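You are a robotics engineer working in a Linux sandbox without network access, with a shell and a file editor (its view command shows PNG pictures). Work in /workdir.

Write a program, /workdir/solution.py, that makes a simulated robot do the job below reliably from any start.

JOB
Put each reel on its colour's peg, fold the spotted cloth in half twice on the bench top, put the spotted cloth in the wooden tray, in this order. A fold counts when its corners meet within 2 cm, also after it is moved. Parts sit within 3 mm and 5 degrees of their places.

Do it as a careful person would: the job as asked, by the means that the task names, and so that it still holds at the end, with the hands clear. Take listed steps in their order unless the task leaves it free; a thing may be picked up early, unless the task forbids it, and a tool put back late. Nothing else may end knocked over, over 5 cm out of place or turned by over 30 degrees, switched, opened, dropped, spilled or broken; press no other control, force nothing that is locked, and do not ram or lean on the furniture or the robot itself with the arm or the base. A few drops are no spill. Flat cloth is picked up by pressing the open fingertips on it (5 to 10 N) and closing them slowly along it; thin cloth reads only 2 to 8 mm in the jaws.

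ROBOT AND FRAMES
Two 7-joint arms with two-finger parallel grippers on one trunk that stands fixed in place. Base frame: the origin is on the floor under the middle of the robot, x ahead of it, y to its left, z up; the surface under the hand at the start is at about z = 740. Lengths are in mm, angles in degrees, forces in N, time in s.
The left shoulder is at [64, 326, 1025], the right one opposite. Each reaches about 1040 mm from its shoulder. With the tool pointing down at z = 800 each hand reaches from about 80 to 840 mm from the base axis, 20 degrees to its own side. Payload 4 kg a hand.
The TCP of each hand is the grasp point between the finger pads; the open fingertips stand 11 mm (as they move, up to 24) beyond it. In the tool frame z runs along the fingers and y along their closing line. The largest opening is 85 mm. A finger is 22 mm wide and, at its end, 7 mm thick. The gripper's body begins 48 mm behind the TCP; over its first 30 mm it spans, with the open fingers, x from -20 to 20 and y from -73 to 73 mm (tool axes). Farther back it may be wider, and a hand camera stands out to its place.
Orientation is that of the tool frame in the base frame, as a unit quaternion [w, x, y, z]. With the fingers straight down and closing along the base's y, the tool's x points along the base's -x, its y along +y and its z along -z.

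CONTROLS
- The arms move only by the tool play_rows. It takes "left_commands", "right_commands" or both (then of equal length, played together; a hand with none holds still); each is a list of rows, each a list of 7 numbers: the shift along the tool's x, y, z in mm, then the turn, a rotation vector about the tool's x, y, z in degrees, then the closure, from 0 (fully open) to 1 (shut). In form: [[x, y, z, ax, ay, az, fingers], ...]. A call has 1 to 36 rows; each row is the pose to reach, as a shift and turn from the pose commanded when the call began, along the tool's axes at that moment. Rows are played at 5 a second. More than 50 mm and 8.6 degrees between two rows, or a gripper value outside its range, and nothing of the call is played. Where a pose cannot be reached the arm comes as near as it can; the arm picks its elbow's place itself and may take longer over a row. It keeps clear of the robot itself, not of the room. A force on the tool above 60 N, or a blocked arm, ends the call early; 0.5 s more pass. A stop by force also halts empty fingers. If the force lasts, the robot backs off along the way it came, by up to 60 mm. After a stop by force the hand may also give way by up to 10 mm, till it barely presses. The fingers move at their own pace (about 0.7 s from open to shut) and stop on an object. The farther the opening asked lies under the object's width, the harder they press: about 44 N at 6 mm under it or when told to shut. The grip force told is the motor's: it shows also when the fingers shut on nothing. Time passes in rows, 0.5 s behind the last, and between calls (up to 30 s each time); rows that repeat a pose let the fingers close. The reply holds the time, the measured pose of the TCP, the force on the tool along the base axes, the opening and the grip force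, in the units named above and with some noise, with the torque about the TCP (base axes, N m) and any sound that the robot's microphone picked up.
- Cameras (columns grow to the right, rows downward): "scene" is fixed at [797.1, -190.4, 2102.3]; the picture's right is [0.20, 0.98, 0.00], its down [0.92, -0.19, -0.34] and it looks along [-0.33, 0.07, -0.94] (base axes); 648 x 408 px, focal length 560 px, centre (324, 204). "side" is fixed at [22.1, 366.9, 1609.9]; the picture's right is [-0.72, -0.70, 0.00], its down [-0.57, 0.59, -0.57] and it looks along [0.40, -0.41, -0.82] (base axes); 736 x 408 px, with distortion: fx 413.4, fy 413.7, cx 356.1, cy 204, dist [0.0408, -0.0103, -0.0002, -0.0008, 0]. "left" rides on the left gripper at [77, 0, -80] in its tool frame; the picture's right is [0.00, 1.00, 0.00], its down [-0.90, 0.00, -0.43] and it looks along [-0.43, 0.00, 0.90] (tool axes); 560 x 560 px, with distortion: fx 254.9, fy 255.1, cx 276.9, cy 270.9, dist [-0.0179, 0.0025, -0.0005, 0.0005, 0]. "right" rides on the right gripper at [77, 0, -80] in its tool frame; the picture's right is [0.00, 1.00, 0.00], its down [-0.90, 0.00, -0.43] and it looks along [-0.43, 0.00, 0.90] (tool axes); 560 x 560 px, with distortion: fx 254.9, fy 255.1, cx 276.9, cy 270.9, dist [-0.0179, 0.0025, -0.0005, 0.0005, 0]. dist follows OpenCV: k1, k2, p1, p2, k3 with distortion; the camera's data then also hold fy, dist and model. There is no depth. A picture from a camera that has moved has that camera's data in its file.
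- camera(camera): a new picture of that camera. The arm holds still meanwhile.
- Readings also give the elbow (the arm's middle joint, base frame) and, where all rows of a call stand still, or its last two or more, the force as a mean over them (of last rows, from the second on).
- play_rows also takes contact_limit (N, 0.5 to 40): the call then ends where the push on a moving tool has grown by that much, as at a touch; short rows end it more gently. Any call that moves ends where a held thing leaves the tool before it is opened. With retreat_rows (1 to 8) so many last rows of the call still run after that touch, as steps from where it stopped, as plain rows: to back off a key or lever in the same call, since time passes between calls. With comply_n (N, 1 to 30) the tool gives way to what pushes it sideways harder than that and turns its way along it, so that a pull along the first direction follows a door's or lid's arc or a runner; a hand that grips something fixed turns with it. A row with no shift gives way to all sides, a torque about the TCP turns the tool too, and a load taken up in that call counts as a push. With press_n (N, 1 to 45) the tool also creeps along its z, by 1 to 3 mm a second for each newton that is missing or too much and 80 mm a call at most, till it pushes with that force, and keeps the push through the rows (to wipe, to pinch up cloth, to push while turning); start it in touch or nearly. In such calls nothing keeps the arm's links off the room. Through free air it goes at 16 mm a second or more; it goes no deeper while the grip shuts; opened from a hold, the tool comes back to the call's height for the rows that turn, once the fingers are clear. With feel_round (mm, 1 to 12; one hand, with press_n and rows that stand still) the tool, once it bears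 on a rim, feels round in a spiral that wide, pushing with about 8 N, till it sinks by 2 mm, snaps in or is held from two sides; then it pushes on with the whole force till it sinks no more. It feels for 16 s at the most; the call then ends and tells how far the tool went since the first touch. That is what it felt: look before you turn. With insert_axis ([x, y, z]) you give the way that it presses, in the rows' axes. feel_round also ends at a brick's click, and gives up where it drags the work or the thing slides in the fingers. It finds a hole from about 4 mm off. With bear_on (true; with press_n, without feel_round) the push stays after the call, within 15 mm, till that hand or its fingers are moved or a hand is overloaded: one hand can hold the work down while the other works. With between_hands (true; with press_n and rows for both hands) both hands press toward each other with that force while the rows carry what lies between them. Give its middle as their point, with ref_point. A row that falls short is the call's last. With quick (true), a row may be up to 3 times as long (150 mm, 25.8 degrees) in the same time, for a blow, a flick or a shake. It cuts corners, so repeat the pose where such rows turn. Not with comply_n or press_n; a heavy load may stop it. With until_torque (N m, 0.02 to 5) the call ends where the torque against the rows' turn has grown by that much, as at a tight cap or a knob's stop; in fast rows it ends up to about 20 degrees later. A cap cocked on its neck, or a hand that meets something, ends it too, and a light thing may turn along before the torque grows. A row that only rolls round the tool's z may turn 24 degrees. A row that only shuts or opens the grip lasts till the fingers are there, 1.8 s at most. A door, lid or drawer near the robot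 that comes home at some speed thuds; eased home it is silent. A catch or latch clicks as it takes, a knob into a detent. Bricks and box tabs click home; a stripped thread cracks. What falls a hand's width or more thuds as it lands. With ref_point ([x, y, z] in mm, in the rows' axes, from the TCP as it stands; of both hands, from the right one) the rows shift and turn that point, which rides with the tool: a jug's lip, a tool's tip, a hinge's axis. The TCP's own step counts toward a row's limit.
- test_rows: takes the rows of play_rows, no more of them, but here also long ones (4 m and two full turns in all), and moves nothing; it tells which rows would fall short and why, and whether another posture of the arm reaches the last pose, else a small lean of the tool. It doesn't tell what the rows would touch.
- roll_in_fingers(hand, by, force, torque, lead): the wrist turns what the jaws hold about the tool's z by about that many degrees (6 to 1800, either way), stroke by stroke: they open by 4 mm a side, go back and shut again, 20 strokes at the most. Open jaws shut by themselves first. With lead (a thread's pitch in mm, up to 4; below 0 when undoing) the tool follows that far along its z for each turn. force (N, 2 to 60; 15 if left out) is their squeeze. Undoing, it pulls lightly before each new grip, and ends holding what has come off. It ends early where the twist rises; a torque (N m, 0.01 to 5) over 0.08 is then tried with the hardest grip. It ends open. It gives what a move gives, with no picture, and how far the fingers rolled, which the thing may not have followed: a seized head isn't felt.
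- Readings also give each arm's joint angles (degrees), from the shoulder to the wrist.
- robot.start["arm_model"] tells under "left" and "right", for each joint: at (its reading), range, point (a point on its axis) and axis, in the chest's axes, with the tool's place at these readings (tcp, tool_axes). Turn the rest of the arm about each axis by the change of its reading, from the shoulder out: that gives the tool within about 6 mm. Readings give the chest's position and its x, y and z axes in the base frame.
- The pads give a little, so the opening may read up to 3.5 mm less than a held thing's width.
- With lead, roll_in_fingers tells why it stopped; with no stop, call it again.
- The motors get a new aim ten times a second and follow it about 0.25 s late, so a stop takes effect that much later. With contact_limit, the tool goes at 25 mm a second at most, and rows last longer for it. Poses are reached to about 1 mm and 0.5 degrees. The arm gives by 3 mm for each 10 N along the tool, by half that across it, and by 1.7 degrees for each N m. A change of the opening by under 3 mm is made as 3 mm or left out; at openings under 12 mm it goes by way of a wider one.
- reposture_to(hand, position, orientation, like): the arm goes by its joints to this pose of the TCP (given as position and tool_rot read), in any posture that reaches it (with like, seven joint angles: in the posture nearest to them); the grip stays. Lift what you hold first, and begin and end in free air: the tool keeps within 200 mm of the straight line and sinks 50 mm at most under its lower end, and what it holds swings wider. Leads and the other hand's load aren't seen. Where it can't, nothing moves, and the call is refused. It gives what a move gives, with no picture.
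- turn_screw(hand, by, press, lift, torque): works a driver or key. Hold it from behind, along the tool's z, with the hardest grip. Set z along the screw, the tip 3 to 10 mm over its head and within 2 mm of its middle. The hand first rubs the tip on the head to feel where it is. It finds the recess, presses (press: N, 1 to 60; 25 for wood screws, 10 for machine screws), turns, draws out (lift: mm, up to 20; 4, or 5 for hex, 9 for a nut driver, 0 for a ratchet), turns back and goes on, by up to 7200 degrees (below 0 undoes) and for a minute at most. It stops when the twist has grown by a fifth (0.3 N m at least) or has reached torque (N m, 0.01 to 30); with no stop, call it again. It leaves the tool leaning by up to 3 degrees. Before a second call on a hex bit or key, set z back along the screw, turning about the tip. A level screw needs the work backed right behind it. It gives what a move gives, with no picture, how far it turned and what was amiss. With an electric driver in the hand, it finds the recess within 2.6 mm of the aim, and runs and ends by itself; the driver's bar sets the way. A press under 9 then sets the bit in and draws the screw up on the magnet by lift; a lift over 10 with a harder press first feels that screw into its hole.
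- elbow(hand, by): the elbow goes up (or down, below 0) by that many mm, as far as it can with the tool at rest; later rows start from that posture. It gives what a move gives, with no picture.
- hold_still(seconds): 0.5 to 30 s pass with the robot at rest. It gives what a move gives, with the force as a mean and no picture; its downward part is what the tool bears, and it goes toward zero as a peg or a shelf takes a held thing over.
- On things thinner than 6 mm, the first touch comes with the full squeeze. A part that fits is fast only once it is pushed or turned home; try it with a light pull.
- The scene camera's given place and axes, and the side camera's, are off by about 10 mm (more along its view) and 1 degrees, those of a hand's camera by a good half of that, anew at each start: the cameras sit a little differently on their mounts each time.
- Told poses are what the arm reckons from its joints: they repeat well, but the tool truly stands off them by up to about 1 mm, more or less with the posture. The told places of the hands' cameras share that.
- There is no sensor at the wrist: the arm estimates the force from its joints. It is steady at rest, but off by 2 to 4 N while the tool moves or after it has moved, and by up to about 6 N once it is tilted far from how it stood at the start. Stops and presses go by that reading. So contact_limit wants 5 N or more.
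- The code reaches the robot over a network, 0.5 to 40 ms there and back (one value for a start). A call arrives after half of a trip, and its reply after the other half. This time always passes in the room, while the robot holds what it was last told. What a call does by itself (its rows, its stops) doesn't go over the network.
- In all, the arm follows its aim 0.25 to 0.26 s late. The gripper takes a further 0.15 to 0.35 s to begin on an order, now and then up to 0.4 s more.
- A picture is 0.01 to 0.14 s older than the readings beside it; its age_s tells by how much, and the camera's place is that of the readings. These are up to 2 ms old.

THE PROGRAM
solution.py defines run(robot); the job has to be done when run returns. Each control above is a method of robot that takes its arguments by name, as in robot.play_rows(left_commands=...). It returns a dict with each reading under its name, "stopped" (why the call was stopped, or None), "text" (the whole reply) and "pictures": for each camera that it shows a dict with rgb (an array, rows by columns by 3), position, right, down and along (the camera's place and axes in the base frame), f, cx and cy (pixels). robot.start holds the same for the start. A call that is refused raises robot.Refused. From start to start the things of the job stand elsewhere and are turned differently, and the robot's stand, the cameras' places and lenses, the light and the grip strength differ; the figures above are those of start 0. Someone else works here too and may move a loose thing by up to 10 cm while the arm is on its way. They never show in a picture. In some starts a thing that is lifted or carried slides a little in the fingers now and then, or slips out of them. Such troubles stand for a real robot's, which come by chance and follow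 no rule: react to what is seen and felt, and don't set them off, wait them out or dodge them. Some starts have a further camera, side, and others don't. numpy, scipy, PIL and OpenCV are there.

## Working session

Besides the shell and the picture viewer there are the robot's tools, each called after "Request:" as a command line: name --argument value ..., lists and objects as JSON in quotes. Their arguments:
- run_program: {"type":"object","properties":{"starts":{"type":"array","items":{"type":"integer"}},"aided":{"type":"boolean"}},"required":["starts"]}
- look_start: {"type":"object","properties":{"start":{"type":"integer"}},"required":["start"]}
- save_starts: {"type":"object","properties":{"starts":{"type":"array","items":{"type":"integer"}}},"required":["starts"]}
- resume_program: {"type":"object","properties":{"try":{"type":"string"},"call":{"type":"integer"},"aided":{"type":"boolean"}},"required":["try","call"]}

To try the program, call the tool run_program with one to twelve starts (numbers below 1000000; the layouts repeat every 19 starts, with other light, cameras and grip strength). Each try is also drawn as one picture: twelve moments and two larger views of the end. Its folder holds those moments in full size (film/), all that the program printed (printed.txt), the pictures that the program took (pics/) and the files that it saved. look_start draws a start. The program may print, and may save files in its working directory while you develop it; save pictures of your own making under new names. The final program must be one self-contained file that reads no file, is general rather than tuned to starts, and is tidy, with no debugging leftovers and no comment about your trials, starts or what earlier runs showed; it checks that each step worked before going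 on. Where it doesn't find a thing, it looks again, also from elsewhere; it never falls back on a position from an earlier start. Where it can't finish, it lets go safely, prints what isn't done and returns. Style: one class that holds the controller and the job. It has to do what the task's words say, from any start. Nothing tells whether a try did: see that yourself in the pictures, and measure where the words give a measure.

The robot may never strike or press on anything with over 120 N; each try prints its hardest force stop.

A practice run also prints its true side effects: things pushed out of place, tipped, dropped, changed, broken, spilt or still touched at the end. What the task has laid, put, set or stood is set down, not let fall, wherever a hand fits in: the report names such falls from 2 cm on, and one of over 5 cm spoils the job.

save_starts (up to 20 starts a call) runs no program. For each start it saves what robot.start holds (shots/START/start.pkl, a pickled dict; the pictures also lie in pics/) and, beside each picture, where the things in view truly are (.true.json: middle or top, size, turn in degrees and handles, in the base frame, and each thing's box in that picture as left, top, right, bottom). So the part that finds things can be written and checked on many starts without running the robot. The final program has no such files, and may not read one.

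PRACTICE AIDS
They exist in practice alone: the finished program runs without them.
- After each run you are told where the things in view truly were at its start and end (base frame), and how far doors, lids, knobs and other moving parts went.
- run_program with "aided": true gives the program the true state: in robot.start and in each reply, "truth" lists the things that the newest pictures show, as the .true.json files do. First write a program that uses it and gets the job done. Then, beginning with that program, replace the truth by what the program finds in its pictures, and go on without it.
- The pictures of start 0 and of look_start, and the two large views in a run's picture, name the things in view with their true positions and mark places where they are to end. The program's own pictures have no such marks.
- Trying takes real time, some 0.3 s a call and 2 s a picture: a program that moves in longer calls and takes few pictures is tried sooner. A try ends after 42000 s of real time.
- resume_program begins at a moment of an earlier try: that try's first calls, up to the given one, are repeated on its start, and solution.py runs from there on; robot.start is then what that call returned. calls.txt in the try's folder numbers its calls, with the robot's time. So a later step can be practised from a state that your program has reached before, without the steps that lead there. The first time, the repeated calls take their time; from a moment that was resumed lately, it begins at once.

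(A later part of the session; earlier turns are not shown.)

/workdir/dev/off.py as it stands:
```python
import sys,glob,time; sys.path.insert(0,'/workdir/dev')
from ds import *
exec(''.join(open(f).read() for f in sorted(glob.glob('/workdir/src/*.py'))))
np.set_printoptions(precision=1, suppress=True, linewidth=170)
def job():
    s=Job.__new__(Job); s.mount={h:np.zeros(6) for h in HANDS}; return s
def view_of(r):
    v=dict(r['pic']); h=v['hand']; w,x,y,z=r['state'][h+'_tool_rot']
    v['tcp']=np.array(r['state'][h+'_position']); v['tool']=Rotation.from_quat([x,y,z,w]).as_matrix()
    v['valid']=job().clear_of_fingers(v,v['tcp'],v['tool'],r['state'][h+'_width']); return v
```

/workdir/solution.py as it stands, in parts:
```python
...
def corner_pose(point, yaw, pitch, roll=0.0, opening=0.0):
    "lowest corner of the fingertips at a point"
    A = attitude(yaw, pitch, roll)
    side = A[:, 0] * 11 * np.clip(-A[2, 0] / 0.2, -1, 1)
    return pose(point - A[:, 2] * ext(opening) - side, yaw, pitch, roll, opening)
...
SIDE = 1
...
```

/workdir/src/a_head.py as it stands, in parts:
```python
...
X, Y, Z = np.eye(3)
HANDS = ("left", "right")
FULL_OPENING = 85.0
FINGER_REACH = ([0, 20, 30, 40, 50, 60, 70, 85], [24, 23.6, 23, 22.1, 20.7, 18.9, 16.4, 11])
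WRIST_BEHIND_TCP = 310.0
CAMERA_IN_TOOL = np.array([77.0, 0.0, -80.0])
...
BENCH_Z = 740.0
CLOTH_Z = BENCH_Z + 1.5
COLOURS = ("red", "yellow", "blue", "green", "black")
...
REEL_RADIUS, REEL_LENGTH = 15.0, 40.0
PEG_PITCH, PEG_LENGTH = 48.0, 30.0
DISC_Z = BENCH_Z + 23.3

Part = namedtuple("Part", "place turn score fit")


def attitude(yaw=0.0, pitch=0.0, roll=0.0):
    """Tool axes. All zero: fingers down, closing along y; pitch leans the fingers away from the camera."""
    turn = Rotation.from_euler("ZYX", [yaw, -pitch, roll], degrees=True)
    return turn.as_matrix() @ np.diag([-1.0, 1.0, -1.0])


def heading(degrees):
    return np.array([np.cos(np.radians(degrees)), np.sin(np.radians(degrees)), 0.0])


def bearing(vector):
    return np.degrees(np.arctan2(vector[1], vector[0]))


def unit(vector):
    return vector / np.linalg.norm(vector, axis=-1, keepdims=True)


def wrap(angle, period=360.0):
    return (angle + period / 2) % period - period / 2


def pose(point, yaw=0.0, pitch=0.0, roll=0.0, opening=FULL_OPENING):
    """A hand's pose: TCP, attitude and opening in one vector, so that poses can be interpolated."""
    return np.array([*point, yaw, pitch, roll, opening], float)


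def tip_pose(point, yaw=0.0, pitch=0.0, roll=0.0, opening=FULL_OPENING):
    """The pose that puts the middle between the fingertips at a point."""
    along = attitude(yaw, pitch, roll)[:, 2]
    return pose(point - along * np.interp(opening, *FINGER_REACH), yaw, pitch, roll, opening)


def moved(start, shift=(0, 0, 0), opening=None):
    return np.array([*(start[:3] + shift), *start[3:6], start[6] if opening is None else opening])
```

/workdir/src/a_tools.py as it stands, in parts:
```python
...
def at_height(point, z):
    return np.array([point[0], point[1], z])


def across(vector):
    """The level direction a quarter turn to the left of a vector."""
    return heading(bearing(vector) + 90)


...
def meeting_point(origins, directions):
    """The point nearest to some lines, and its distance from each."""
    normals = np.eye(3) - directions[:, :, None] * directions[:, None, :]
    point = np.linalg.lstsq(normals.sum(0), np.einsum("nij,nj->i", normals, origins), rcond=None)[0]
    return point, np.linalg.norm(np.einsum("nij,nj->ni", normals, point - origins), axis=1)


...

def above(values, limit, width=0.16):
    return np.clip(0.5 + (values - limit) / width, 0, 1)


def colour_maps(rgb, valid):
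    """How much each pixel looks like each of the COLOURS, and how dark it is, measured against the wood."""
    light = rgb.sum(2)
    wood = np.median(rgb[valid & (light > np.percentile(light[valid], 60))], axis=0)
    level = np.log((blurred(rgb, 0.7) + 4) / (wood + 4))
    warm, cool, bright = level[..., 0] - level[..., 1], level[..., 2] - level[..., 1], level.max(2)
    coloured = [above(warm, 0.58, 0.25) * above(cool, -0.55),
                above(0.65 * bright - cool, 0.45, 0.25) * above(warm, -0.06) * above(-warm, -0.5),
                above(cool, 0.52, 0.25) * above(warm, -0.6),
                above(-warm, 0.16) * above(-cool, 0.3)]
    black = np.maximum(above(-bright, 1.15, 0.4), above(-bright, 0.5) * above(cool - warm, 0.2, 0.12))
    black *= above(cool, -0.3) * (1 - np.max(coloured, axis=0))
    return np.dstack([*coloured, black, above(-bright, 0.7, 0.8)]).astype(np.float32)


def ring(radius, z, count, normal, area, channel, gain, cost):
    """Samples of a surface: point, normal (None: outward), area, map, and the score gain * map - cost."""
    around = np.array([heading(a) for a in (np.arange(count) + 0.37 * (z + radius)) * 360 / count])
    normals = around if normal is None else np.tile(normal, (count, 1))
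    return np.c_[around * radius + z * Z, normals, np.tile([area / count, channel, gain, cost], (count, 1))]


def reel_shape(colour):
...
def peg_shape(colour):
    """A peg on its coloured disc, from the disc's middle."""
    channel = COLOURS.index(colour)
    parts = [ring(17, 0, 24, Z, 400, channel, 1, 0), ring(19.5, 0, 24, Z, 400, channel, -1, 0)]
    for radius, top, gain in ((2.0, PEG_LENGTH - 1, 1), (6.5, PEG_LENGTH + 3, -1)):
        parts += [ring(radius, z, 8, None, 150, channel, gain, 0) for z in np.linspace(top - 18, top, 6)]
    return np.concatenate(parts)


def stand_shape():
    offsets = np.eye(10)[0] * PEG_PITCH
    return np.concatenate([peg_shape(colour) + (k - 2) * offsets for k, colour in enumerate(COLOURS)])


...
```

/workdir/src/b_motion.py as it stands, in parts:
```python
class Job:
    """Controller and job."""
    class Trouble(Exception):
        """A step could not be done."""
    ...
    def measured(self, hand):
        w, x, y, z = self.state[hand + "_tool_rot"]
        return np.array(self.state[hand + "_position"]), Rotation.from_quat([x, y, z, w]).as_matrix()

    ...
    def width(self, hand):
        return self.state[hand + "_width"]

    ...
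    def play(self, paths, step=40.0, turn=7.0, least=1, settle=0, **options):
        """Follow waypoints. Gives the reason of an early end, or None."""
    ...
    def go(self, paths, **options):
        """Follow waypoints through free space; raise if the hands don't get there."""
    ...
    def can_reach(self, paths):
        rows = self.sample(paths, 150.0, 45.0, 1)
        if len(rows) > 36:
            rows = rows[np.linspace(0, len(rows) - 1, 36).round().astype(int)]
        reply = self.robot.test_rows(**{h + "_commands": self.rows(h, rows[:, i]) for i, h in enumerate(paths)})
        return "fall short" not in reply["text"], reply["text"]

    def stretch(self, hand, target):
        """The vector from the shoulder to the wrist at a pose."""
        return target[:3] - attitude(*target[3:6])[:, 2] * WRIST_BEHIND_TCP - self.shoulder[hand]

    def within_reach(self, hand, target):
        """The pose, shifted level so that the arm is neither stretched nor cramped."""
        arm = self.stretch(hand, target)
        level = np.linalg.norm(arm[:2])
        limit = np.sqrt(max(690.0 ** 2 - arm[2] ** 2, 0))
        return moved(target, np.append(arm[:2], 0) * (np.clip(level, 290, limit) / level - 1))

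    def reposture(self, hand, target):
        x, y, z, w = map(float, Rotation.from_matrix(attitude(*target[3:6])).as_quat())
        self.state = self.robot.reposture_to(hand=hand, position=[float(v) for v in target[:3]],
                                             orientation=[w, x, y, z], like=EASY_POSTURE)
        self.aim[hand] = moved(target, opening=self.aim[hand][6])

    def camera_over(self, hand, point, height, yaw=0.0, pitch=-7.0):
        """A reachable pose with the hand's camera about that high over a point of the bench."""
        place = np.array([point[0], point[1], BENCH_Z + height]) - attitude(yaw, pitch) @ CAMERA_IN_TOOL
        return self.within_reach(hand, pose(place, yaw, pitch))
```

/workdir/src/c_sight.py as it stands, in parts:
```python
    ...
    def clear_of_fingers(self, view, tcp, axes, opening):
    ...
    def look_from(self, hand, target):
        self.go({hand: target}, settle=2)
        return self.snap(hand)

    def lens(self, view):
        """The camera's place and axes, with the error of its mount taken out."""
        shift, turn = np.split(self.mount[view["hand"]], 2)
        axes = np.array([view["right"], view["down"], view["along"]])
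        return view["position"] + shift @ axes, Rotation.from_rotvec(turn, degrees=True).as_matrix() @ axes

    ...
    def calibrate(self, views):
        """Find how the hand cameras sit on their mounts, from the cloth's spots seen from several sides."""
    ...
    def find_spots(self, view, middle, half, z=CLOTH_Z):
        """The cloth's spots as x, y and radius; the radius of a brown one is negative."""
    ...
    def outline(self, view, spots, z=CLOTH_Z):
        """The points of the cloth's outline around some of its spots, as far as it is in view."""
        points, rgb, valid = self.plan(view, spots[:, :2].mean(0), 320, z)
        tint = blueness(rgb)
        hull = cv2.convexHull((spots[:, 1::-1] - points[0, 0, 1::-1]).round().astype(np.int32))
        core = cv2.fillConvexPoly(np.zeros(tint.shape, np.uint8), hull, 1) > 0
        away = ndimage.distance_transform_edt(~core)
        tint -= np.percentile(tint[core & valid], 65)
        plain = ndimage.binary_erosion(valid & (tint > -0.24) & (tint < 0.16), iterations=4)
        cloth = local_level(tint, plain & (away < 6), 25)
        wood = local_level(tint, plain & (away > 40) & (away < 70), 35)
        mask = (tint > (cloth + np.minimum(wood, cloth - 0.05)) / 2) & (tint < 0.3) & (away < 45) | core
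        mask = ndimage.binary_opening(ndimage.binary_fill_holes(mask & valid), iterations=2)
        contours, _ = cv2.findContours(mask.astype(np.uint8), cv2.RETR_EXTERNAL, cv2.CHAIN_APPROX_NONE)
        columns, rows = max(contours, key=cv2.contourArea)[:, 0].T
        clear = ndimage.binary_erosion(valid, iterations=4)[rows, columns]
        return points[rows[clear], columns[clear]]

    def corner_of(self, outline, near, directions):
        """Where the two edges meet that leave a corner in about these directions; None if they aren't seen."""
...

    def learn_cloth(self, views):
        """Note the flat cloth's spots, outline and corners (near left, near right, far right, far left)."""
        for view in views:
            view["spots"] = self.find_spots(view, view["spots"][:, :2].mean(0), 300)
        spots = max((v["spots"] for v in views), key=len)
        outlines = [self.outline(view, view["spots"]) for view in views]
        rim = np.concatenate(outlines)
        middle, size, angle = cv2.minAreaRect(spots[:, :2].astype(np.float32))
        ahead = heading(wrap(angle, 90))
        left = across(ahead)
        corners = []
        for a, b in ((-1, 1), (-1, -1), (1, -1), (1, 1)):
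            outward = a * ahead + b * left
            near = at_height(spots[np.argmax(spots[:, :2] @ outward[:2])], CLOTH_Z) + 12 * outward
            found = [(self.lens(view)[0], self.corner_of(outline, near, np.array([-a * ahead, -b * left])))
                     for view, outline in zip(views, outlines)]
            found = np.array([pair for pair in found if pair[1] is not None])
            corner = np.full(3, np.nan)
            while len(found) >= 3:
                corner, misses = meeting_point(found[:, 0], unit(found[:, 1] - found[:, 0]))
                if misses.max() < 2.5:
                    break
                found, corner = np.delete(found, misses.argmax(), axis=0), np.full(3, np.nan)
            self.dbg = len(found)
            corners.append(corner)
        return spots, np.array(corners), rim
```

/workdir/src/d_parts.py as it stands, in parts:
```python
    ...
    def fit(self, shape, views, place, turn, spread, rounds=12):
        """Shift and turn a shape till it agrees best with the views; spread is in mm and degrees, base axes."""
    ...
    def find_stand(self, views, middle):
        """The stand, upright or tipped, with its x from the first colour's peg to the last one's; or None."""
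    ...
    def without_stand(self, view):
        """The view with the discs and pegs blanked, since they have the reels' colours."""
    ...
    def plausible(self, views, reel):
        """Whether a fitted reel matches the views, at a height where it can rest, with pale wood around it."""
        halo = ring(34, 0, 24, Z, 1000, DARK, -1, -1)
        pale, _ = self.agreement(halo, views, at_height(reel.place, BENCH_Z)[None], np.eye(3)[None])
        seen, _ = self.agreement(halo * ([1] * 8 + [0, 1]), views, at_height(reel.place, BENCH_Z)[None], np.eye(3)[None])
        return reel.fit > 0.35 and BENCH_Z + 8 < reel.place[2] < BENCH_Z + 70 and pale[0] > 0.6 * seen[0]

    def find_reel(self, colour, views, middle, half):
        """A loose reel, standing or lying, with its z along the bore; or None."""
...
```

```bash
cd /workdir && python3 - <<'E'
p='/workdir/src/a_tools.py'; s=open(p).read()
a=s.index('    coloured = [above(warm'); b=s.index('    black *= ')
s=s[:a]+'''    coloured = [above(warm, 0.52, 0.25) * above(cool, -0.55),
                above(0.65 * bright - cool, 0.38, 0.25) * above(warm, -0.06) * above(-warm, -0.5),
                above(cool, 0.44, 0.2) * above(warm, -0.55),
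                above(-warm, 0.13) * above(-cool, 0.26)]
    black = np.maximum(above(-bright, 1.1, 0.4), above(-bright, 0.5) * above(cool - warm, 0.2, 0.12))
'''+s[b:]
s=s.replace('''    parts = [ring(17, 0, 24, Z, 400, channel, 1, 0), ring(19.5, 0, 24, Z, 400, channel, -1, 0)]
''','''    parts = [ring(r, 0, 20, Z, area, channel, gain, 0)
             for r, area, gain in ((11, 150, 1), (16.5, 400, 1), (20, 400, -1), (24, 150, -1))]
''')
s=s.replace('''def stand_shape():
    offsets = np.eye(10)[0] * PEG_PITCH
    return np.concatenate([peg_shape(colour) + (k - 2) * offsets for k, colour in enumerate(COLOURS)])
''','''def stand_shape(colours=COLOURS):
    along = np.eye(10)[0] * PEG_PITCH
    return np.concatenate([peg_shape(colour) + (COLOURS.index(colour) - 2) * along for colour in colours])
''')
s+='''

def segment_gaps(points, a, b):
    share = np.clip((points - a) @ (b - a) / ((b - a) @ (b - a)), 0, 1)
    return np.linalg.norm(points - a - share[:, None] * (b - a), axis=1)


def hand_surface(opening):
    """Points on the outside of the gripper, in the tool's frame."""
    inner, tip = opening / 2, np.interp(opening, *FINGER_REACH)
    boxes = [((-11, 11), (inner + 1, inner + 8), (tip - 20, tip)), ((-11, 11), (inner + 2, inner + 15), (tip - 40, tip - 22)),
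             ((-20, 20), (inner + 4, inner + 30), (-48, tip - 42)), ((-20, 20), (0, 73), (-78, -48)),
             ((-60, -35), (0, 38), (-125, -80)), ((65, 100), (0, 38), (-110, -75)), ((-45, 45), (0, 45), (-260, -125))]
    points = np.array([p for box in boxes for p in product(*(np.linspace(*span, 4) for span in box))])
    return np.r_[points, points * [1, -1, 1]]
'''
open(p,'w').write(s)
p='/workdir/src/c_sight.py'; s=open(p).read()
s=s.replace('''        mask = ndimage.binary_opening(ndimage.binary_fill_holes(mask & valid), iterations=2)
''','''        mask = ndimage.binary_opening(ndimage.binary_fill_holes(mask | ~valid & (away < 45)), iterations=2)
''').replace('''        clear = ndimage.binary_erosion(valid, iterations=4)[rows, columns]
''','''        clear = ndimage.binary_erosion(valid & (away < 45), iterations=4)[rows, columns]
''')
a=s.index('    def learn_cloth')
s=s[:a]+'''    def corner_from(self, views, outlines, near, directions):
        """A corner of the cloth in space, where the views' lines of sight to it meet; NaN if they don't."""
        found = [(self.lens(view)[0], self.corner_of(outline, near, directions)) for view, outline in zip(views, outlines)]
        found = np.array([pair for pair in found if pair[1] is not None])
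        while len(found) >= 3:
            corner, misses = meeting_point(found[:, 0], unit(found[:, 1] - found[:, 0]))
            if misses.max() < 2.5:
                return corner
            found = np.delete(found, misses.argmax(), axis=0)
        return np.full(3, np.nan)

    def learn_cloth(self, views):
        """The flat cloth's spots, outline and corners (near left, near right, far right, far left); or None."""
        for view in views:
            view["spots"] = self.find_spots(view, self.cloth_middle, 300)
        views = [view for view in views if len(view["spots"]) > 25]
        spots = max((view["spots"] for view in views), key=len)
        outlines = [self.outline(view, view["spots"]) for view in views]
        ahead = heading(wrap(cv2.minAreaRect(spots[:, :2].astype(np.float32))[2], 90))
        corners = []
        for a, b in ((-1, 1), (-1, -1), (1, -1), (1, 1)):
            sides = np.array([a * ahead, b * across(ahead)])
            near = at_height(spots[np.argmax(spots[:, :2] @ sides.sum(0)[:2])], CLOTH_Z) + 12 * sides.sum(0)
            corners.append(at_height(self.corner_from(views, outlines, near, -sides), CLOTH_Z))
        corners = whole_corners(np.array(corners))
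        return None if corners is None else Cloth(spots, np.concatenate(outlines), corners)
'''
open(p,'w').write(s)
p='/workdir/src/a_tools.py'; s=open(p).read()
s=s.replace('''def above(values''','''def whole_corners(corners):
    """The corners as a parallelogram. One that is hidden or curled up is put where the others say it is."""
    signs = np.array([[1], [-1], [1], [-1]])
    if np.linalg.norm(np.sum(signs * corners, axis=0)) < 6:
        return corners - signs * np.mean(signs * corners, axis=0)
    choices = []
    for k in range(4):
        a, b, c = (corners[(k + n) % 4] for n in (1, 2, 3))
        if abs(unit(a - b) @ unit(c - b)) < 0.08:
            choices.append((np.linalg.norm(np.cross(a - b, c - b)), np.roll([a + c - b, a, b, c], k, axis=0)))
    return max(choices, key=lambda choice: choice[0])[1] if choices else None


def above(values''')
open(p,'w').write(s)
p='/workdir/src/a_head.py'; s=open(p).read()
s=s.replace('Part = namedtuple("Part", "place turn score fit")\n','Part = namedtuple("Part", "place turn score fit")\nCloth = namedtuple("Cloth", "spots outline corners")\n')
s=s.replace('DISC_Z = BENCH_Z + 23.3\n','DISC_Z = BENCH_Z + 23.3\nBOARD_Z = BENCH_Z + 9.0\nCARRY_Z = BENCH_Z + 112.0\n')
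open(p,'w').write(s)
p='/workdir/src/d_parts.py'; s=open(p).read()
s=s.replace("reel.fit > 0.35","reel.fit > 0.28")
open(p,'w').write(s)
p='/workdir/src/b_motion.py'; s=open(p).read()
s=s.replace('''        return "fall short" not in reply["text"], reply["text"]''','''        return "fall short" not in reply["text"]''')
s=s.replace('''    def camera_over(self, hand, point, height, yaw=0.0, pitch=-7.0):
        """A reachable pose with the hand's camera about that high over a point of the bench."""
        place = np.array([point[0], point[1], BENCH_Z + height]) - attitude(yaw, pitch) @ CAMERA_IN_TOOL
        return self.within_reach(hand, pose(place, yaw, pitch))
''','''    def viewpoint(self, hand, point, height, yaw=0.0, pitch=-7.0):
        """A reachable pose from which the camera, at about that height, has a point of the bench well in view."""
        camera = at_height(point, BENCH_Z + height) - heading(yaw) * height * np.tan(np.radians(pitch + 7))
        return self.within_reach(hand, pose(camera - attitude(yaw, pitch) @ CAMERA_IN_TOOL, yaw, pitch))
''')
open(p,'w').write(s)
E
cat > src/e_survey.py <<'E'

    # ------------------------------------------------------------------ getting to know the bench

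    def park(self, hand):
        """Take a hand up and out to its own side."""
        side = SIDE[hand]
        start = self.here(hand)
        up = pose(at_height(start, max(start[2], BENCH_Z + 200)), *start[3:6])
        aside = pose([400, self.cloth_middle[1] + side * 420, BENCH_Z + 250], side * 90)
        self.go({hand: [self.within_reach(hand, up), self.within_reach(hand, aside)]})

    def find_cloth(self):
        """Set both arms up over the bench and look for the cloth's middle."""
        for hand in HANDS:
            self.reposture(hand, self.viewpoint(hand, (420, 330 * SIDE[hand]), 420, 60 * SIDE[hand]))
        for hand, point in (("right", (480, -230)), ("right", (480, -480)), ("left", (480, 100)), ("left", (480, 400))):
            view = self.look_from(hand, self.viewpoint(hand, point, 430, 60 * SIDE[hand]))
            spots = self.find_spots(view, point, 420)
            if len(spots) > 25:
                return at_height((spots.min(0) + spots.max(0)) / 2, CLOTH_Z)
        raise self.Trouble("the spotted cloth is nowhere to be seen")

    def study_cloth(self):
        """Look at the flat cloth from all sides with both hands: this calibrates the cameras and measures it."""
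        for attempt in range(3):
            self.cloth_middle = self.find_cloth()
            views = []
            for hand in ("right", "left"):
                for yaw, pitch, height in ((30, -7, 400), (90, -28, 300), (140, 10, 290), (190, -7, 175), (240, -7, 340)):
                    target = self.viewpoint(hand, self.cloth_middle, height + 15 * attempt, yaw * SIDE[hand], pitch)
                    views.append(self.look_from(hand, target))
                    views[-1]["spots"] = self.find_spots(views[-1], self.cloth_middle, 330)
                if hand == "right":
                    self.park(hand)
            self.cloth = self.calibrate(views) and self.learn_cloth(views)
            if self.cloth:
                self.cloth_middle = self.cloth.corners.mean(0)
                return
        raise self.Trouble("the cloth could not be measured")
E
cat > src/f_reels.py <<'E'

    # ------------------------------------------------------------------ the reels

    def seat(self, colour):
        """The middle of a reel that sits on its peg."""
        return self.stand.place + self.stand.turn.apply([(COLOURS.index(colour) - 2) * PEG_PITCH, 0, REEL_LENGTH / 2])

    def views_around(self, point, height, yaws=(270, 180, 90), pitch=14):
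        if abs(self.here("left")[3] - yaws[0]) > abs(self.here("left")[3] - yaws[-1]):
            yaws = yaws[::-1]
        self.rise("left")
        return [self.look_from("left", self.viewpoint("left", point, height, yaw, pitch)) for yaw in yaws]

    def rise(self, hand, z=CARRY_Z):
        start = self.here(hand)
        if start[2] < z - 5:
            self.go({hand: moved(start, Z * (z - start[2]))})

    def locate_stand(self):
        for offset in ((-30, 300), (0, 450), (150, 300), (-150, 300), (0, -400)):
            middle = self.cloth_middle + [*offset, 0]
            self.stand = self.find_stand(self.views_around(middle, 330, (240, 120), 5), middle)
            if self.stand:
                return
        raise self.Trouble("the reel stand is nowhere to be seen")

    def is_seated(self, colour, views):
        reel = self.fit(reel_shape(colour), views, self.seat(colour), self.stand.turn, [1, 1, 1, 0, 0, 0], 5)
        return reel.fit > 0.25 and np.linalg.norm(reel.place - self.seat(colour)) < 5

    def survey_reels(self):
        """Note the stand's pose, which reels sit on their pegs and where the others are."""
        views = self.views_around(self.stand.place + 55 * Y, 250)
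        self.seated = [colour for colour in COLOURS if self.is_seated(colour, views)]
        empty = [colour for colour in COLOURS if colour not in self.seated]
        if len(empty) > 2:
            self.stand = self.fit(stand_shape(empty), views, self.stand.place, self.stand.turn, [2, 2, 2, 4, 1, 1], 16)
        views = [self.without_stand(view) for view in views]
        self.reels = {colour: self.find_reel(colour, views, self.stand.place + 60 * Y, 340) for colour in empty}

    def clearance(self, target, ignored=None):
        """How far the gripper at a pose keeps from the bench, the board, the pegs and the reels."""
        points = target[:3] + hand_surface(target[6]) @ attitude(*target[3:6]).T
        local = self.stand.turn.inv().apply(points - self.stand.place)
        over_board = np.all(np.abs(points[:, :2] - self.stand.place[:2] - [0, 40]) < [145, 90], axis=1)
        gaps = [4 + points[:, 2] - np.where(over_board, BOARD_Z, BENCH_Z),
                np.linalg.norm((np.abs(local - [0, 0, -7]) - [120, 20, 7]).clip(0), axis=1)]
        bodies = [(reel.place, reel.turn, REEL_RADIUS) for colour, reel in self.reels.items() if reel and colour != ignored]
        bodies += [(self.seat(colour), self.stand.turn, REEL_RADIUS if colour in self.seated else 4) for colour in COLOURS]
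        for place, turn, radius in bodies:
            local = turn.inv().apply(points - place)
            gaps.append(np.hypot((np.linalg.norm(local[:, :2], axis=1) - radius).clip(0),
                                 (np.abs(local[:, 2]) - REEL_LENGTH / 2).clip(0)))
        return min(gap.min() for gap in gaps)

    def comfortable(self, hand, target):
        """Whether the arm is neither cramped nor stretched at a pose and above it."""
        lengths = [np.linalg.norm(self.stretch(hand, moved(target, Z * z))) for z in (0, 90)]
        return 268 < min(lengths) and max(lengths) < 720

    def best_pose(self, choices, ignored=None):
        """Of (pose, drawback) pairs, the left hand's reachable pose with the best clearance less drawback."""
        rated = [(min(self.clearance(target, ignored), 12) - drawback, target)
                 for target, drawback in choices if self.comfortable("left", target)]
        for rating, target in sorted(rated, key=lambda pair: -pair[0])[:8]:
            if self.clearance(target, ignored) > 1 and self.can_reach({"left": [moved(target, Z * 90), target]}):
                return target
        raise self.Trouble("no room for the hand")

    def grip_for(self, colour):
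        """A standing reel is taken by its top, a lying one aslant so that it can be turned upright."""
        reel = self.reels[colour]
        axis = reel.turn.apply(Z)
        if abs(axis[2]) > 0.75:
            yaws = range(-20, 300, 10) if axis[2] > 0.99 else (bearing(axis) + np.array([70, 90, 270, 290])) % 360
            return self.best_pose([(pose(reel.place + 16 * axis, yaw, pitch, opening=46), abs(yaw - 180) / 60 + abs(pitch) / 4)
                                   for yaw in yaws for pitch in (0, -12, 12, -24, 24)], colour)
        yaws = (bearing(axis) + np.array([0, 180]) + 40) % 360 - 40
        return self.best_pose([(corner_pose(reel.place - 11 * Z + 5 * np.sign(pitch) * heading(yaw) * 0, yaw, pitch, opening=44), drawback)
                               for yaw in yaws for pitch, drawback in ((32, 0), (-50, 2), (24, 4), (-42, 6))], colour)

    def look_again(self, colour, views):
        """Refit a reel where it was last seen; None if it is not there any more."""
        reel = self.reels[colour]
        views = [self.without_stand(view) for view in views]
        spread = [1.5, 1.5, 0, 0, 0, 0] if reel.turn.apply(Z)[2] > 0.99 else [1.5, 1.5, 0, 0, 0, 3]
        again = self.fit(reel_shape(colour), views, reel.place, reel.turn, spread, 8)
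        self.note("again", colour, again)
        return again if again.fit > 0.45 and np.linalg.norm(again.place - reel.place) < 8 else None

    def pick(self, colour):
        """Grip a reel. Gives its place and turn in the tool's frame."""
        for _ in range(3):
            grip, last = self.grip_for(colour), self.reels[colour]
            self.rise("left")
            self.go({"left": pose(at_height(grip, CARRY_Z), *grip[3:6])})
            reel = self.look_again(colour, [self.look_from("left", moved(grip, Z * 48, FULL_OPENING))])
            if reel:
                break
            views = [self.without_stand(view) for view in self.views_around(last.place, 220)]
            self.reels[colour] = self.find_reel(colour, views, last.place, 200)
            if not self.reels[colour]:
                raise self.Trouble(f"the {colour} reel has gone")
        else:
            raise self.Trouble(f"the {colour} reel keeps moving")
        grip[:3] += reel.place - last.place
        grip[3] += (reel.turn * last.turn.inv()).as_rotvec(degrees=True)[2]
        self.go({"left": moved(grip, Z * 42)}, settle=2)
        if self.play({"left": grip}, step=6, contact_limit=10):
            raise self.Trouble(f"the hand met something on its way to the {colour} reel")
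        self.go({"left": moved(grip, opening=24)}, settle=1)
        if not self.holds_reel():
            raise self.Trouble(f"the {colour} reel was missed")
        tcp, axes = self.measured("left")
        axis = reel.turn.apply(Z) @ axes * [1, 0, 1]
        return (reel.place - tcp) @ axes * [1, 0, 1], unit(axis)

    def holds_reel(self):
        return 25.5 < self.width("left") < 33

    def upright_pose(self, held, middle, yaw, opening=24):
        """The hand's pose that holds the reel upright with its middle at a point."""
        offset, axis = held
        pitch = np.clip(wrap(np.degrees(np.arctan2(axis[0], axis[2])), 180), -54, 34)
        return pose(middle - attitude(yaw, pitch) @ offset, yaw, pitch, opening=opening)

    def release(self, opening=44):
        start = self.here("left")
        self.go({"left": moved(start, opening=opening)}, settle=1)
        self.go({"left": moved(start, Z * 45, opening)}, step=15)

    def stand_up(self, colour, held):
        """Stand the held reel on a free place of the bench."""
        here = self.here("left")
        choices = []
        for x, y in product((-90, -30, 30, 90, 150), (165, 215)):
            middle = at_height(self.stand.place + [x, y, 0], BENCH_Z + REEL_LENGTH / 2)
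            others = [np.linalg.norm(reel.place - middle) for c, reel in self.reels.items() if reel and c != colour]
            if min(others, default=99) > 62 and self.comfortable("left", pose(middle + 16 * Z)):
                choices += [(self.upright_pose(held, middle, yaw, 44), abs(yaw - here[3]) / 60 + np.linalg.norm(middle - here[:3]) / 200)
                            for yaw in range(-20, 300, 20)]
        target = moved(self.best_pose(choices, colour), opening=24)
        self.rise("left")
        self.go({"left": [pose(at_height(target, CARRY_Z), *target[3:]), moved(target, Z * 8)]})
        self.note("carried", colour, held)
        self.play({"left": moved(target, Z * -5)}, step=2, contact_limit=6)
        tcp, axes = self.measured("left")
        self.release()
        self.reels[colour] = Part(at_height(tcp + axes @ held[0], BENCH_Z + REEL_LENGTH / 2), Rotation.identity(), 0, 0)

    def set_on_peg(self, colour, held):
        row = bearing(self.stand.turn.apply(X))
        choices = [(self.upright_pose(held, self.seat(colour), (row + yaw + 40) % 360 - 40, 40), abs(yaw - 180) / 60)
                   for yaw in (0, 20, 140, 160, 180, 200, 220)]
        target = moved(self.best_pose(choices, colour), opening=24)
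        self.rise("left")
        self.note("lifted", colour, held)
        self.go({"left": [pose(at_height(target, CARRY_Z), *target[3:]), moved(target, Z * (PEG_LENGTH + 4))]}, settle=1)
        self.note("carried", colour, held)
        stop = self.play({"left": moved(target, Z * -3)}, step=3, contact_limit=8)
        self.note("inserted", colour, (stop, self.here("left")[:3] - target[:3]))
        if self.here("left")[2] > target[2] + 3:
            axis = [float(v) for v in -Z @ self.measured("left")[1]]
            self.play({"left": self.here("left")}, least=2, press_n=12, feel_round=5, insert_axis=axis)
            self.note("felt", colour, (self.state["text"][:400], self.here("left")[:3] - target[:3]))
        if self.here("left")[2] > target[2] + 3:
            raise self.Trouble(f"the {colour} reel does not go onto its peg")
        self.release(40)
        self.seated.append(colour)
        del self.reels[colour]

    def put_reel(self, colour):
        for _ in range(3):
            held = self.pick(colour)
            if abs(self.reels[colour].turn.apply(Z)[2]) > 0.99:
                return self.set_on_peg(colour, held)
            self.stand_up(colour, held)
E
python3 - <<'E'
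p='/workdir/src/a_head.py'; s=open(p).read()
s=s.replace('HANDS = ("left", "right")\n','HANDS = ("left", "right")\nSIDE = {"left": 1, "right": -1}\n')
s=s.replace('''def moved(start''','''def corner_pose(point, yaw, pitch, opening=0.0):
    """The pose that puts the lowest edge of the leaning fingertips at a point."""
    edge = attitude(yaw, pitch)[:, 0] * FINGER_WIDTH / 2 * np.clip(pitch / 12, -1, 1)
    return tip_pose(point - edge, yaw, pitch, opening=opening)


def moved(start''').replace("WRIST_BEHIND_TCP = 310.0","FINGER_WIDTH = 22.0\nWRIST_BEHIND_TCP = 310.0")
open(p,'w').write(s)
p='/workdir/src/f_reels.py'; s=open(p).read()
s=s.replace("reel.place - 11 * Z + 5 * np.sign(pitch) * heading(yaw) * 0","reel.place - 11 * Z")
open(p,'w').write(s)
E
python3 - <<'E'
exec(open('/workdir/dev/off.py').read())
print(attitude(0,30), corner_pose(np.zeros(3),0,32), corner_pose(np.zeros(3),0,-50))
for p in (32,-50):
    g=corner_pose(-11*Z,0,p,44); A=attitude(0,p); held=((-g[:3])@A, X@A); print(p,'reel in tool',held, job().upright_pose(held,np.zeros(3),0), attitude(*job().upright_pose(held,np.zeros(3),0)[3:6])@held[1])
    print((g[:3]+hand_surface(44)@A.T)[:,2].min())
E
cat > dev/dbg.py <<'E'
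import pickle, time
np.set_printoptions(precision=1, suppress=True, linewidth=200)
class Dbg(Job):
    "logs pictures and compares with the truth"
    def __init__(s, robot):
        if 'arm_model' not in robot.start: robot.start['arm_model'] = {h: {'point': [0, [60, 330 * SIDE[h], 0]]} for h in HANDS}
        super().__init__(robot); s.T = {}; s.log = []; s.take(robot.start)
    def take(s, r):
        s.now = {t['name'].replace(' waxed thread reel', ''): t for t in r.get('truth') or []}; s.T.update(s.now)
    def snap(s, hand):
        r = s.robot.camera(camera=hand); s.take(r)
        view = dict(r["pictures"][hand], hand=hand); view["valid"] = s.clear_of_fingers(view, *s.measured(hand), s.width(hand))
        s.log.append(dict({k: v for k, v in view.items() if k != 'valid'}, rgb=cv2.imencode('.png', view['rgb'])[1], truth=s.now, tcp=s.measured(hand), width=s.width(hand), clock=s.state['clock']))
        return view
    def dump(s):
        pickle.dump(dict(log=s.log, mount=s.mount, cloth=tuple(getattr(s, 'cloth', None) or ())), open('log.pkl', 'wb'))
    def err(s, c, part):
        if part is None: return 'NONE'
        if c not in s.T: return str(part.place)
        return f"{part.place - s.T[c]['centre']} {np.degrees(np.arccos(min(1,abs(part.turn.apply(Z)[2])))):.0f}/{s.T[c]['tilt']} {part.fit:.2f}"
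E
cat > dev/x_reels.py <<'E'
class Exp(Dbg):
    def note(s, tag, c, x):
        if tag == 'again': print(c, 'again', s.err(c, x), end='; ')
        elif tag in ('lifted', 'carried'):
            s.snap('left'); tcp, A = s.measured('left'); t = s.now.get(c)
            if t: print(tag, (np.array(t['centre']) - tcp) @ A - x[0], t['tilt'], s.width('left'), end='; ')
        else: print(tag, str(x[0])[:300 if tag == 'felt' else 0], x[1])
def run(robot):
    s = Exp(robot)
    try:
        s.study_cloth()
        if 'spotted cloth' in s.T: print('cal %.2f' % s.dbg, s.mount['left'], 'corners', (s.cloth.corners - s.T['spotted cloth']['own_corners'])[:, :2].round(1).tolist(), s.state['clock'])
        s.locate_stand(); s.survey_reels()
        print('stand', s.stand.place - [*s.T['reel stand']['centre'][:2], DISC_Z], s.stand.turn.as_euler('ZYX', degrees=True), round(s.stand.fit, 2), s.seated, ' | '.join(c + ' ' + s.err(c, r) for c, r in s.reels.items()))
        for c in sorted([c for c in s.reels if s.reels[c]], key=lambda c: s.reels[c].place[1]): s.put_reel(c)
        s.survey_reels(); print(s.seated)
    except Job.Trouble as e:
        print('TROUBLE', e, [l[:200] for l in s.state['text'].split('\n') if 'row' in l])
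    s.dump()
E
cat > mk.sh <<'E'
#!/bin/bash
# usage: mk.sh experiment [extra python]
cd /workdir; cat src/*.py dev/dbg.py dev/$1.py > solution.py; echo "$2" >> solution.py; python3 -m py_compile solution.py
E
./mk.sh x_reels
```

```text
[[-0.9  0.   0.5]
 [ 0.   1.   0. ]
 [-0.5  0.  -0.9]] [-3.4  0.  26.2  0.  32.   0.   0. ] [ 11.3   0.   23.9   0.  -50.    0.    0. ]
32 reel in tool (array([ 5.2,  0. , 12.2]), array([-0.8,  0. ,  0.5])) [ 12.9   0.    3.    0.  -54.    0.   24. ] [ 0.1  0.  -1. ]
-10.999999999999998
-50 reel in tool (array([-2.6,  0. , 14.5]), array([-0.6,  0. , -0.8])) [-10.2   0.   10.6   0.   34.    0.   24. ] [0.1 0.  1. ]
-11.0
```

```bash
cd /workdir && sed -i 's/corner_pose(reel.place - 11 \* Z, yaw/corner_pose(reel.place - 11 * Z - 6 * np.sign(pitch) * heading(yaw), yaw/' src/f_reels.py && ./mk.sh x_reels
```

```text
(no output)
```

Request:
run_program --starts '[0,1,15]' --aided true

```text
start 0: the program ran to its end; ended at 96 s after 58 calls; force stops 0; side effects: none; picture: runs/026_start0/film.png
truly, at the start (base frame, mm): red waxed thread reel middle [431.0, 271.0, 769.0], turned -25.0 degrees; yellow waxed thread reel middle [553.0, 245.0, 769.0], turned -90.0 degrees; blue waxed thread reel middle [354.0, 322.0, 754.0], turned 174.0 degrees; green waxed thread reel middle [299.0, 238.0, 769.0], turned -101.0 degrees; black waxed thread reel middle [426.0, 216.0, 769.0], turned -104.0 degrees; spotted cloth middle [501.0, -94.0, 741.0], its own corners [[370.0, 112.0, 741.0], [327.0, -248.0, 741.0], [624.0, -292.0, 741.0], [667.0, 68.0, 742.0]], 100% lying open; bench top top [635.0, -155.0, 740.0], turned -90.0 degrees; sewing tray top [391.0, -423.0, 745.0], turned -95.0 degrees; reel board middle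 [435.0, 200.0, 747.0], turned -90.0 degrees; reel stand middle [435.0, 160.0, 771.0], turned -90.0 degrees; wooden tray middle [391.0, -423.0, 752.0], turned -95.0 degrees
truly, at the end (base frame, mm): red waxed thread reel middle [336.0, 160.0, 783.0], turned -18.0 degrees; yellow waxed thread reel middle [551.0, 245.0, 769.0], turned -90.0 degrees; blue waxed thread reel middle [354.0, 322.0, 754.0], turned 174.0 degrees; green waxed thread reel middle [298.0, 238.0, 769.0], turned -101.0 degrees; black waxed thread reel middle [425.0, 216.0, 769.0], turned -104.0 degrees; spotted cloth middle [501.0, -94.0, 741.0], its own corners [[370.0, 112.0, 741.0], [327.0, -248.0, 741.0], [624.0, -292.0, 741.0], [667.0, 68.0, 742.0]], 100% lying open; bench top top [635.0, -155.0, 740.0], turned -90.0 degrees; sewing tray top [391.0, -423.0, 745.0], turned -95.0 degrees; reel stand middle [434.0, 160.0, 771.0], turned -90.0 degrees; reel board middle [434.0, 200.0, 747.0], turned -90.0 degrees; wooden tray middle [391.0, -423.0, 752.0], turned -95.0 degrees; teal t-shirt middle [629.0, -646.0, 772.0], its own corners (two of the hem, then the upper outer ends) [[541.0, -654.0, 742.0], [614.0, -641.0, 741.0], [674.0, -744.0, 741.0], [570.0, -570.0, 741.0]], the middle of its top edge [716.0, -669.0, 742.0], 21% lying open
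cal 0.33 [-0.   3.5 11.6 -0.4 -0.   0. ] corners [[-4.8, 1.1], [-0.5, -0.5], [0.7, 2.1], [-3.5, 3.7]] 43.5
stand [-0.3  0.3  1.2] [ 0.6  1.3 -0.2] 0.77 ['yellow', 'blue', 'green', 'black'] red [-1.7 -0.1  1.3] 0/0 0.61
red again [-1.3  0.   1.3] 0/0 0.66; lifted [1.  0.2 1. ] 1 29.1; carried [ 1.4 -0.5  1.1] 0 29.1; inserted  [-0.9 -0.1 27.5]
felt clock: 82.5
left_position: [334.5, 160.4, 800.1]
left_tool_rot: [-0.002, 1.0, 0.002, 0.001]
left_force: [-0.2, 1.2, 3.1]
left_mean force: [1.15, 0.27, 6.48]
left_ft_torque: [0.2, 0.13, 0.02]
left_width: 29.1
left_grip_force: 25.3
left_joint angles: [49.6, 28.8, 23.7, 129.1, -25.3, 26.4, -5.7]
left_e [-5.   1.  -2.4]
['red', 'blue', 'green', 'black']

start 1: the program ran to its end; ended at 130 s after 84 calls; force stops 0; side effects: none; picture: runs/026_start1/film.png
truly, at the start (base frame, mm): red waxed thread reel middle [313.0, 4.0, 754.0], turned -89.0 degrees; yellow waxed thread reel middle [478.0, 118.0, 769.0], turned -160.0 degrees; blue waxed thread reel middle [329.0, 127.0, 760.0], turned -171.0 degrees; green waxed thread reel middle [423.0, 154.0, 764.0], turned 129.0 degrees; black waxed thread reel middle [534.0, 74.0, 769.0], turned -113.0 degrees; spotted cloth middle [568.0, -244.0, 741.0], its own corners [[479.0, -20.0, 757.0], [368.0, -361.0, 741.0], [650.0, -462.0, 741.0], [761.0, -118.0, 742.0]], 100% lying open; bench top top [685.0, -305.0, 740.0], turned -90.0 degrees; sewing tray top [491.0, -572.0, 745.0], turned -90.0 degrees; reel stand middle [485.0, 10.0, 771.0], turned -90.0 degrees; reel board middle [485.0, 50.0, 747.0], turned -90.0 degrees; wooden tray middle [491.0, -572.0, 752.0], turned -90.0 degrees
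truly, at the end (base frame, mm): red waxed thread reel middle [399.0, 175.0, 760.0], turned -15.0 degrees; yellow waxed thread reel middle [478.0, 118.0, 769.0], turned -160.0 degrees; blue waxed thread reel middle [329.0, 127.0, 760.0], turned -171.0 degrees; green waxed thread reel middle [427.0, 153.0, 764.0], turned 127.0 degrees; black waxed thread reel middle [534.0, 74.0, 769.0], turned -113.0 degrees; spotted cloth middle [568.0, -244.0, 741.0], its own corners [[479.0, -20.0, 757.0], [368.0, -361.0, 741.0], [650.0, -462.0, 741.0], [761.0, -118.0, 742.0]], 100% lying open; bench top top [685.0, -305.0, 740.0], turned -90.0 degrees; sewing tray top [491.0, -572.0, 745.0], turned -90.0 degrees; reel board middle [485.0, 50.0, 747.0], turned -90.0 degrees; reel stand middle [485.0, 10.0, 771.0], turned -90.0 degrees; wooden tray middle [491.0, -572.0, 752.0], turned -90.0 degrees; teal t-shirt middle [679.0, -796.0, 772.0], its own corners (two of the hem, then the upper outer ends) [[592.0, -803.0, 742.0], [664.0, -791.0, 741.0], [725.0, -894.0, 741.0], [620.0, -720.0, 741.0]], the middle of its top edge [766.0, -819.0, 742.0], 21% lying open
cal 0.12 [-2.6  2.8 -8.2 -0.1  0.2  0.2] corners [[-0.6, 0.4], [-1.4, -2.8], [0.1, -0.9], [0.8, -0.8]] 39.8
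stand [-0.1 -1.   0.2] [-0.2  2.5 -1.8] 0.73 ['blue', 'green', 'black'] red [-1.  -2.  -0.9] 90/90 0.59 | yellow [-0.4 -0.3 -0.2] 0/0 0.48
red again [-0.5 -0.9 -0.9] 90/90 0.75; carried [1.7 0.  0.3] 7 28.8; red again [ 0.2 -0.9  0. ] 0/0 0.41; red again [ 0.3 -0.9  0.2] 0/0 0.38; red again [ 0.2 -0.7 -0.1] 0/0 0.41; TROUBLE the red reel keeps moving []

start 15: the program ran to its end; ended at 137 s after 90 calls; force stops 0; side effects: none; picture: runs/026_start15/film.png
truly, at the start (base frame, mm): red waxed thread reel middle [535.0, 245.0, 769.0], turned -90.0 degrees; yellow waxed thread reel middle [579.0, 317.0, 755.0], turned -11.0 degrees; blue waxed thread reel middle [427.0, 211.0, 769.0], turned -176.0 degrees; green waxed thread reel middle [480.0, 211.0, 769.0], turned 164.0 degrees; black waxed thread reel middle [666.0, 222.0, 769.0], turned -171.0 degrees; spotted cloth middle [588.0, -108.0, 741.0], its own corners [[496.0, 115.0, 751.0], [390.0, -228.0, 741.0], [673.0, -325.0, 741.0], [779.0, 21.0, 742.0]], 100% lying open; bench top top [735.0, -155.0, 740.0], turned -90.0 degrees; sewing tray top [511.0, -425.0, 745.0], turned -93.0 degrees; reel stand middle [535.0, 160.0, 771.0], turned -90.0 degrees; reel board middle [535.0, 200.0, 747.0], turned -90.0 degrees; wooden tray middle [511.0, -425.0, 752.0], turned -93.0 degrees
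truly, at the end (base frame, mm): red waxed thread reel middle [436.0, 163.0, 783.0], turned -91.0 degrees; yellow waxed thread reel middle [485.0, 162.0, 783.0], turned -2.0 degrees; blue waxed thread reel middle [427.0, 213.0, 769.0], turned -176.0 degrees; green waxed thread reel middle [480.0, 213.0, 769.0], turned 164.0 degrees; black waxed thread reel middle [666.0, 222.0, 769.0], turned -172.0 degrees; spotted cloth middle [588.0, -108.0, 741.0], its own corners [[496.0, 116.0, 750.0], [390.0, -228.0, 741.0], [673.0, -325.0, 741.0], [779.0, 21.0, 742.0]], 100% lying open; bench top top [735.0, -155.0, 740.0], turned -90.0 degrees; sewing tray top [511.0, -425.0, 745.0], turned -93.0 degrees; reel stand middle [534.0, 162.0, 771.0], turned -90.0 degrees; reel board middle [534.0, 201.0, 747.0], turned -90.0 degrees; wooden tray middle [511.0, -425.0, 752.0], turned -93.0 degrees; teal t-shirt middle [729.0, -646.0, 772.0], its own corners (two of the hem, then the upper outer ends) [[641.0, -654.0, 742.0], [714.0, -641.0, 741.0], [774.0, -744.0, 741.0], [670.0, -570.0, 741.0]], the middle of its top edge [816.0, -669.0, 742.0], 21% lying open
cal 0.15 [-6.3 -2.2 -8.3 -0.1 -0.4  0.9] corners [[-1.2, 2.0], [-0.3, -0.7], [0.7, 1.1], [-0.1, 0.8]] 40.1
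stand [0.1 0.4 0.2] [ 0.1  1.6 -0.3] 0.77 ['blue', 'green', 'black'] red [-0.6  0.1 -0.1] 0/0 0.62 | yellow [-0.7  0.5 -1.2] 90/90 0.70
red again [-0.3  0.  -0.1] 0/0 0.70; lifted [ 0.3 -0.1 -0.2] 0 30.0; carried [ 0.7 -0.3 -0.2] 0 30.0; inserted  [ 0.4  0.  27. ]
felt clock: 79.5
left_position: [436.2, 162.1, 798.6]
left_tool_rot: [0.001, 1.0, -0.001, 0.002]
left_force: [-0.7, 0.1, 4.0]
left_mean force: [-0.31, 0.97, 8.54]
left_ft_torque: [-0.1, -0.15, 0.05]
left_width: 30.0
left_grip_force: 29.2
left_joint angles: [34.3, 34.9, 14.7, 112.7, -15.0, 34.0, -9.6]
lef [-3.6  1.7 -3.6]
yellow again [-0.7 -0.8 -1.2] 90/90 0.63; carried [ 0.  -0.  -1.6] 4 29.7; yellow again [-0.3  0.2  0. ] 0/0 0.64; lifted [ 0.7 -0.   0.1] 0 30.0; carried [ 0.1 -0.6  0.4] 0 30.0; inserted  [ 1.1 -0.2 28. ]
felt clock: 122.7
left_position: [485.7, 162.3, 798.9]
left_tool_rot: [-0.001, 1.0, 0.003, 0.001]
left_force: [-1.3, 2.6, 1.2]
left_mean force: [0.24, 1.56, 7.3]
left_ft_torque: [-0.3, -0.2, 0.02]
left_width: 30.0
left_grip_force: 29.1
left_joint angles: [20.5, 38.5, -1.4, 103.1, 1.6, 38.4, -23.2]
left_e [-2.6  1.9 -2.5]
['red', 'yellow', 'green', 'black']
```

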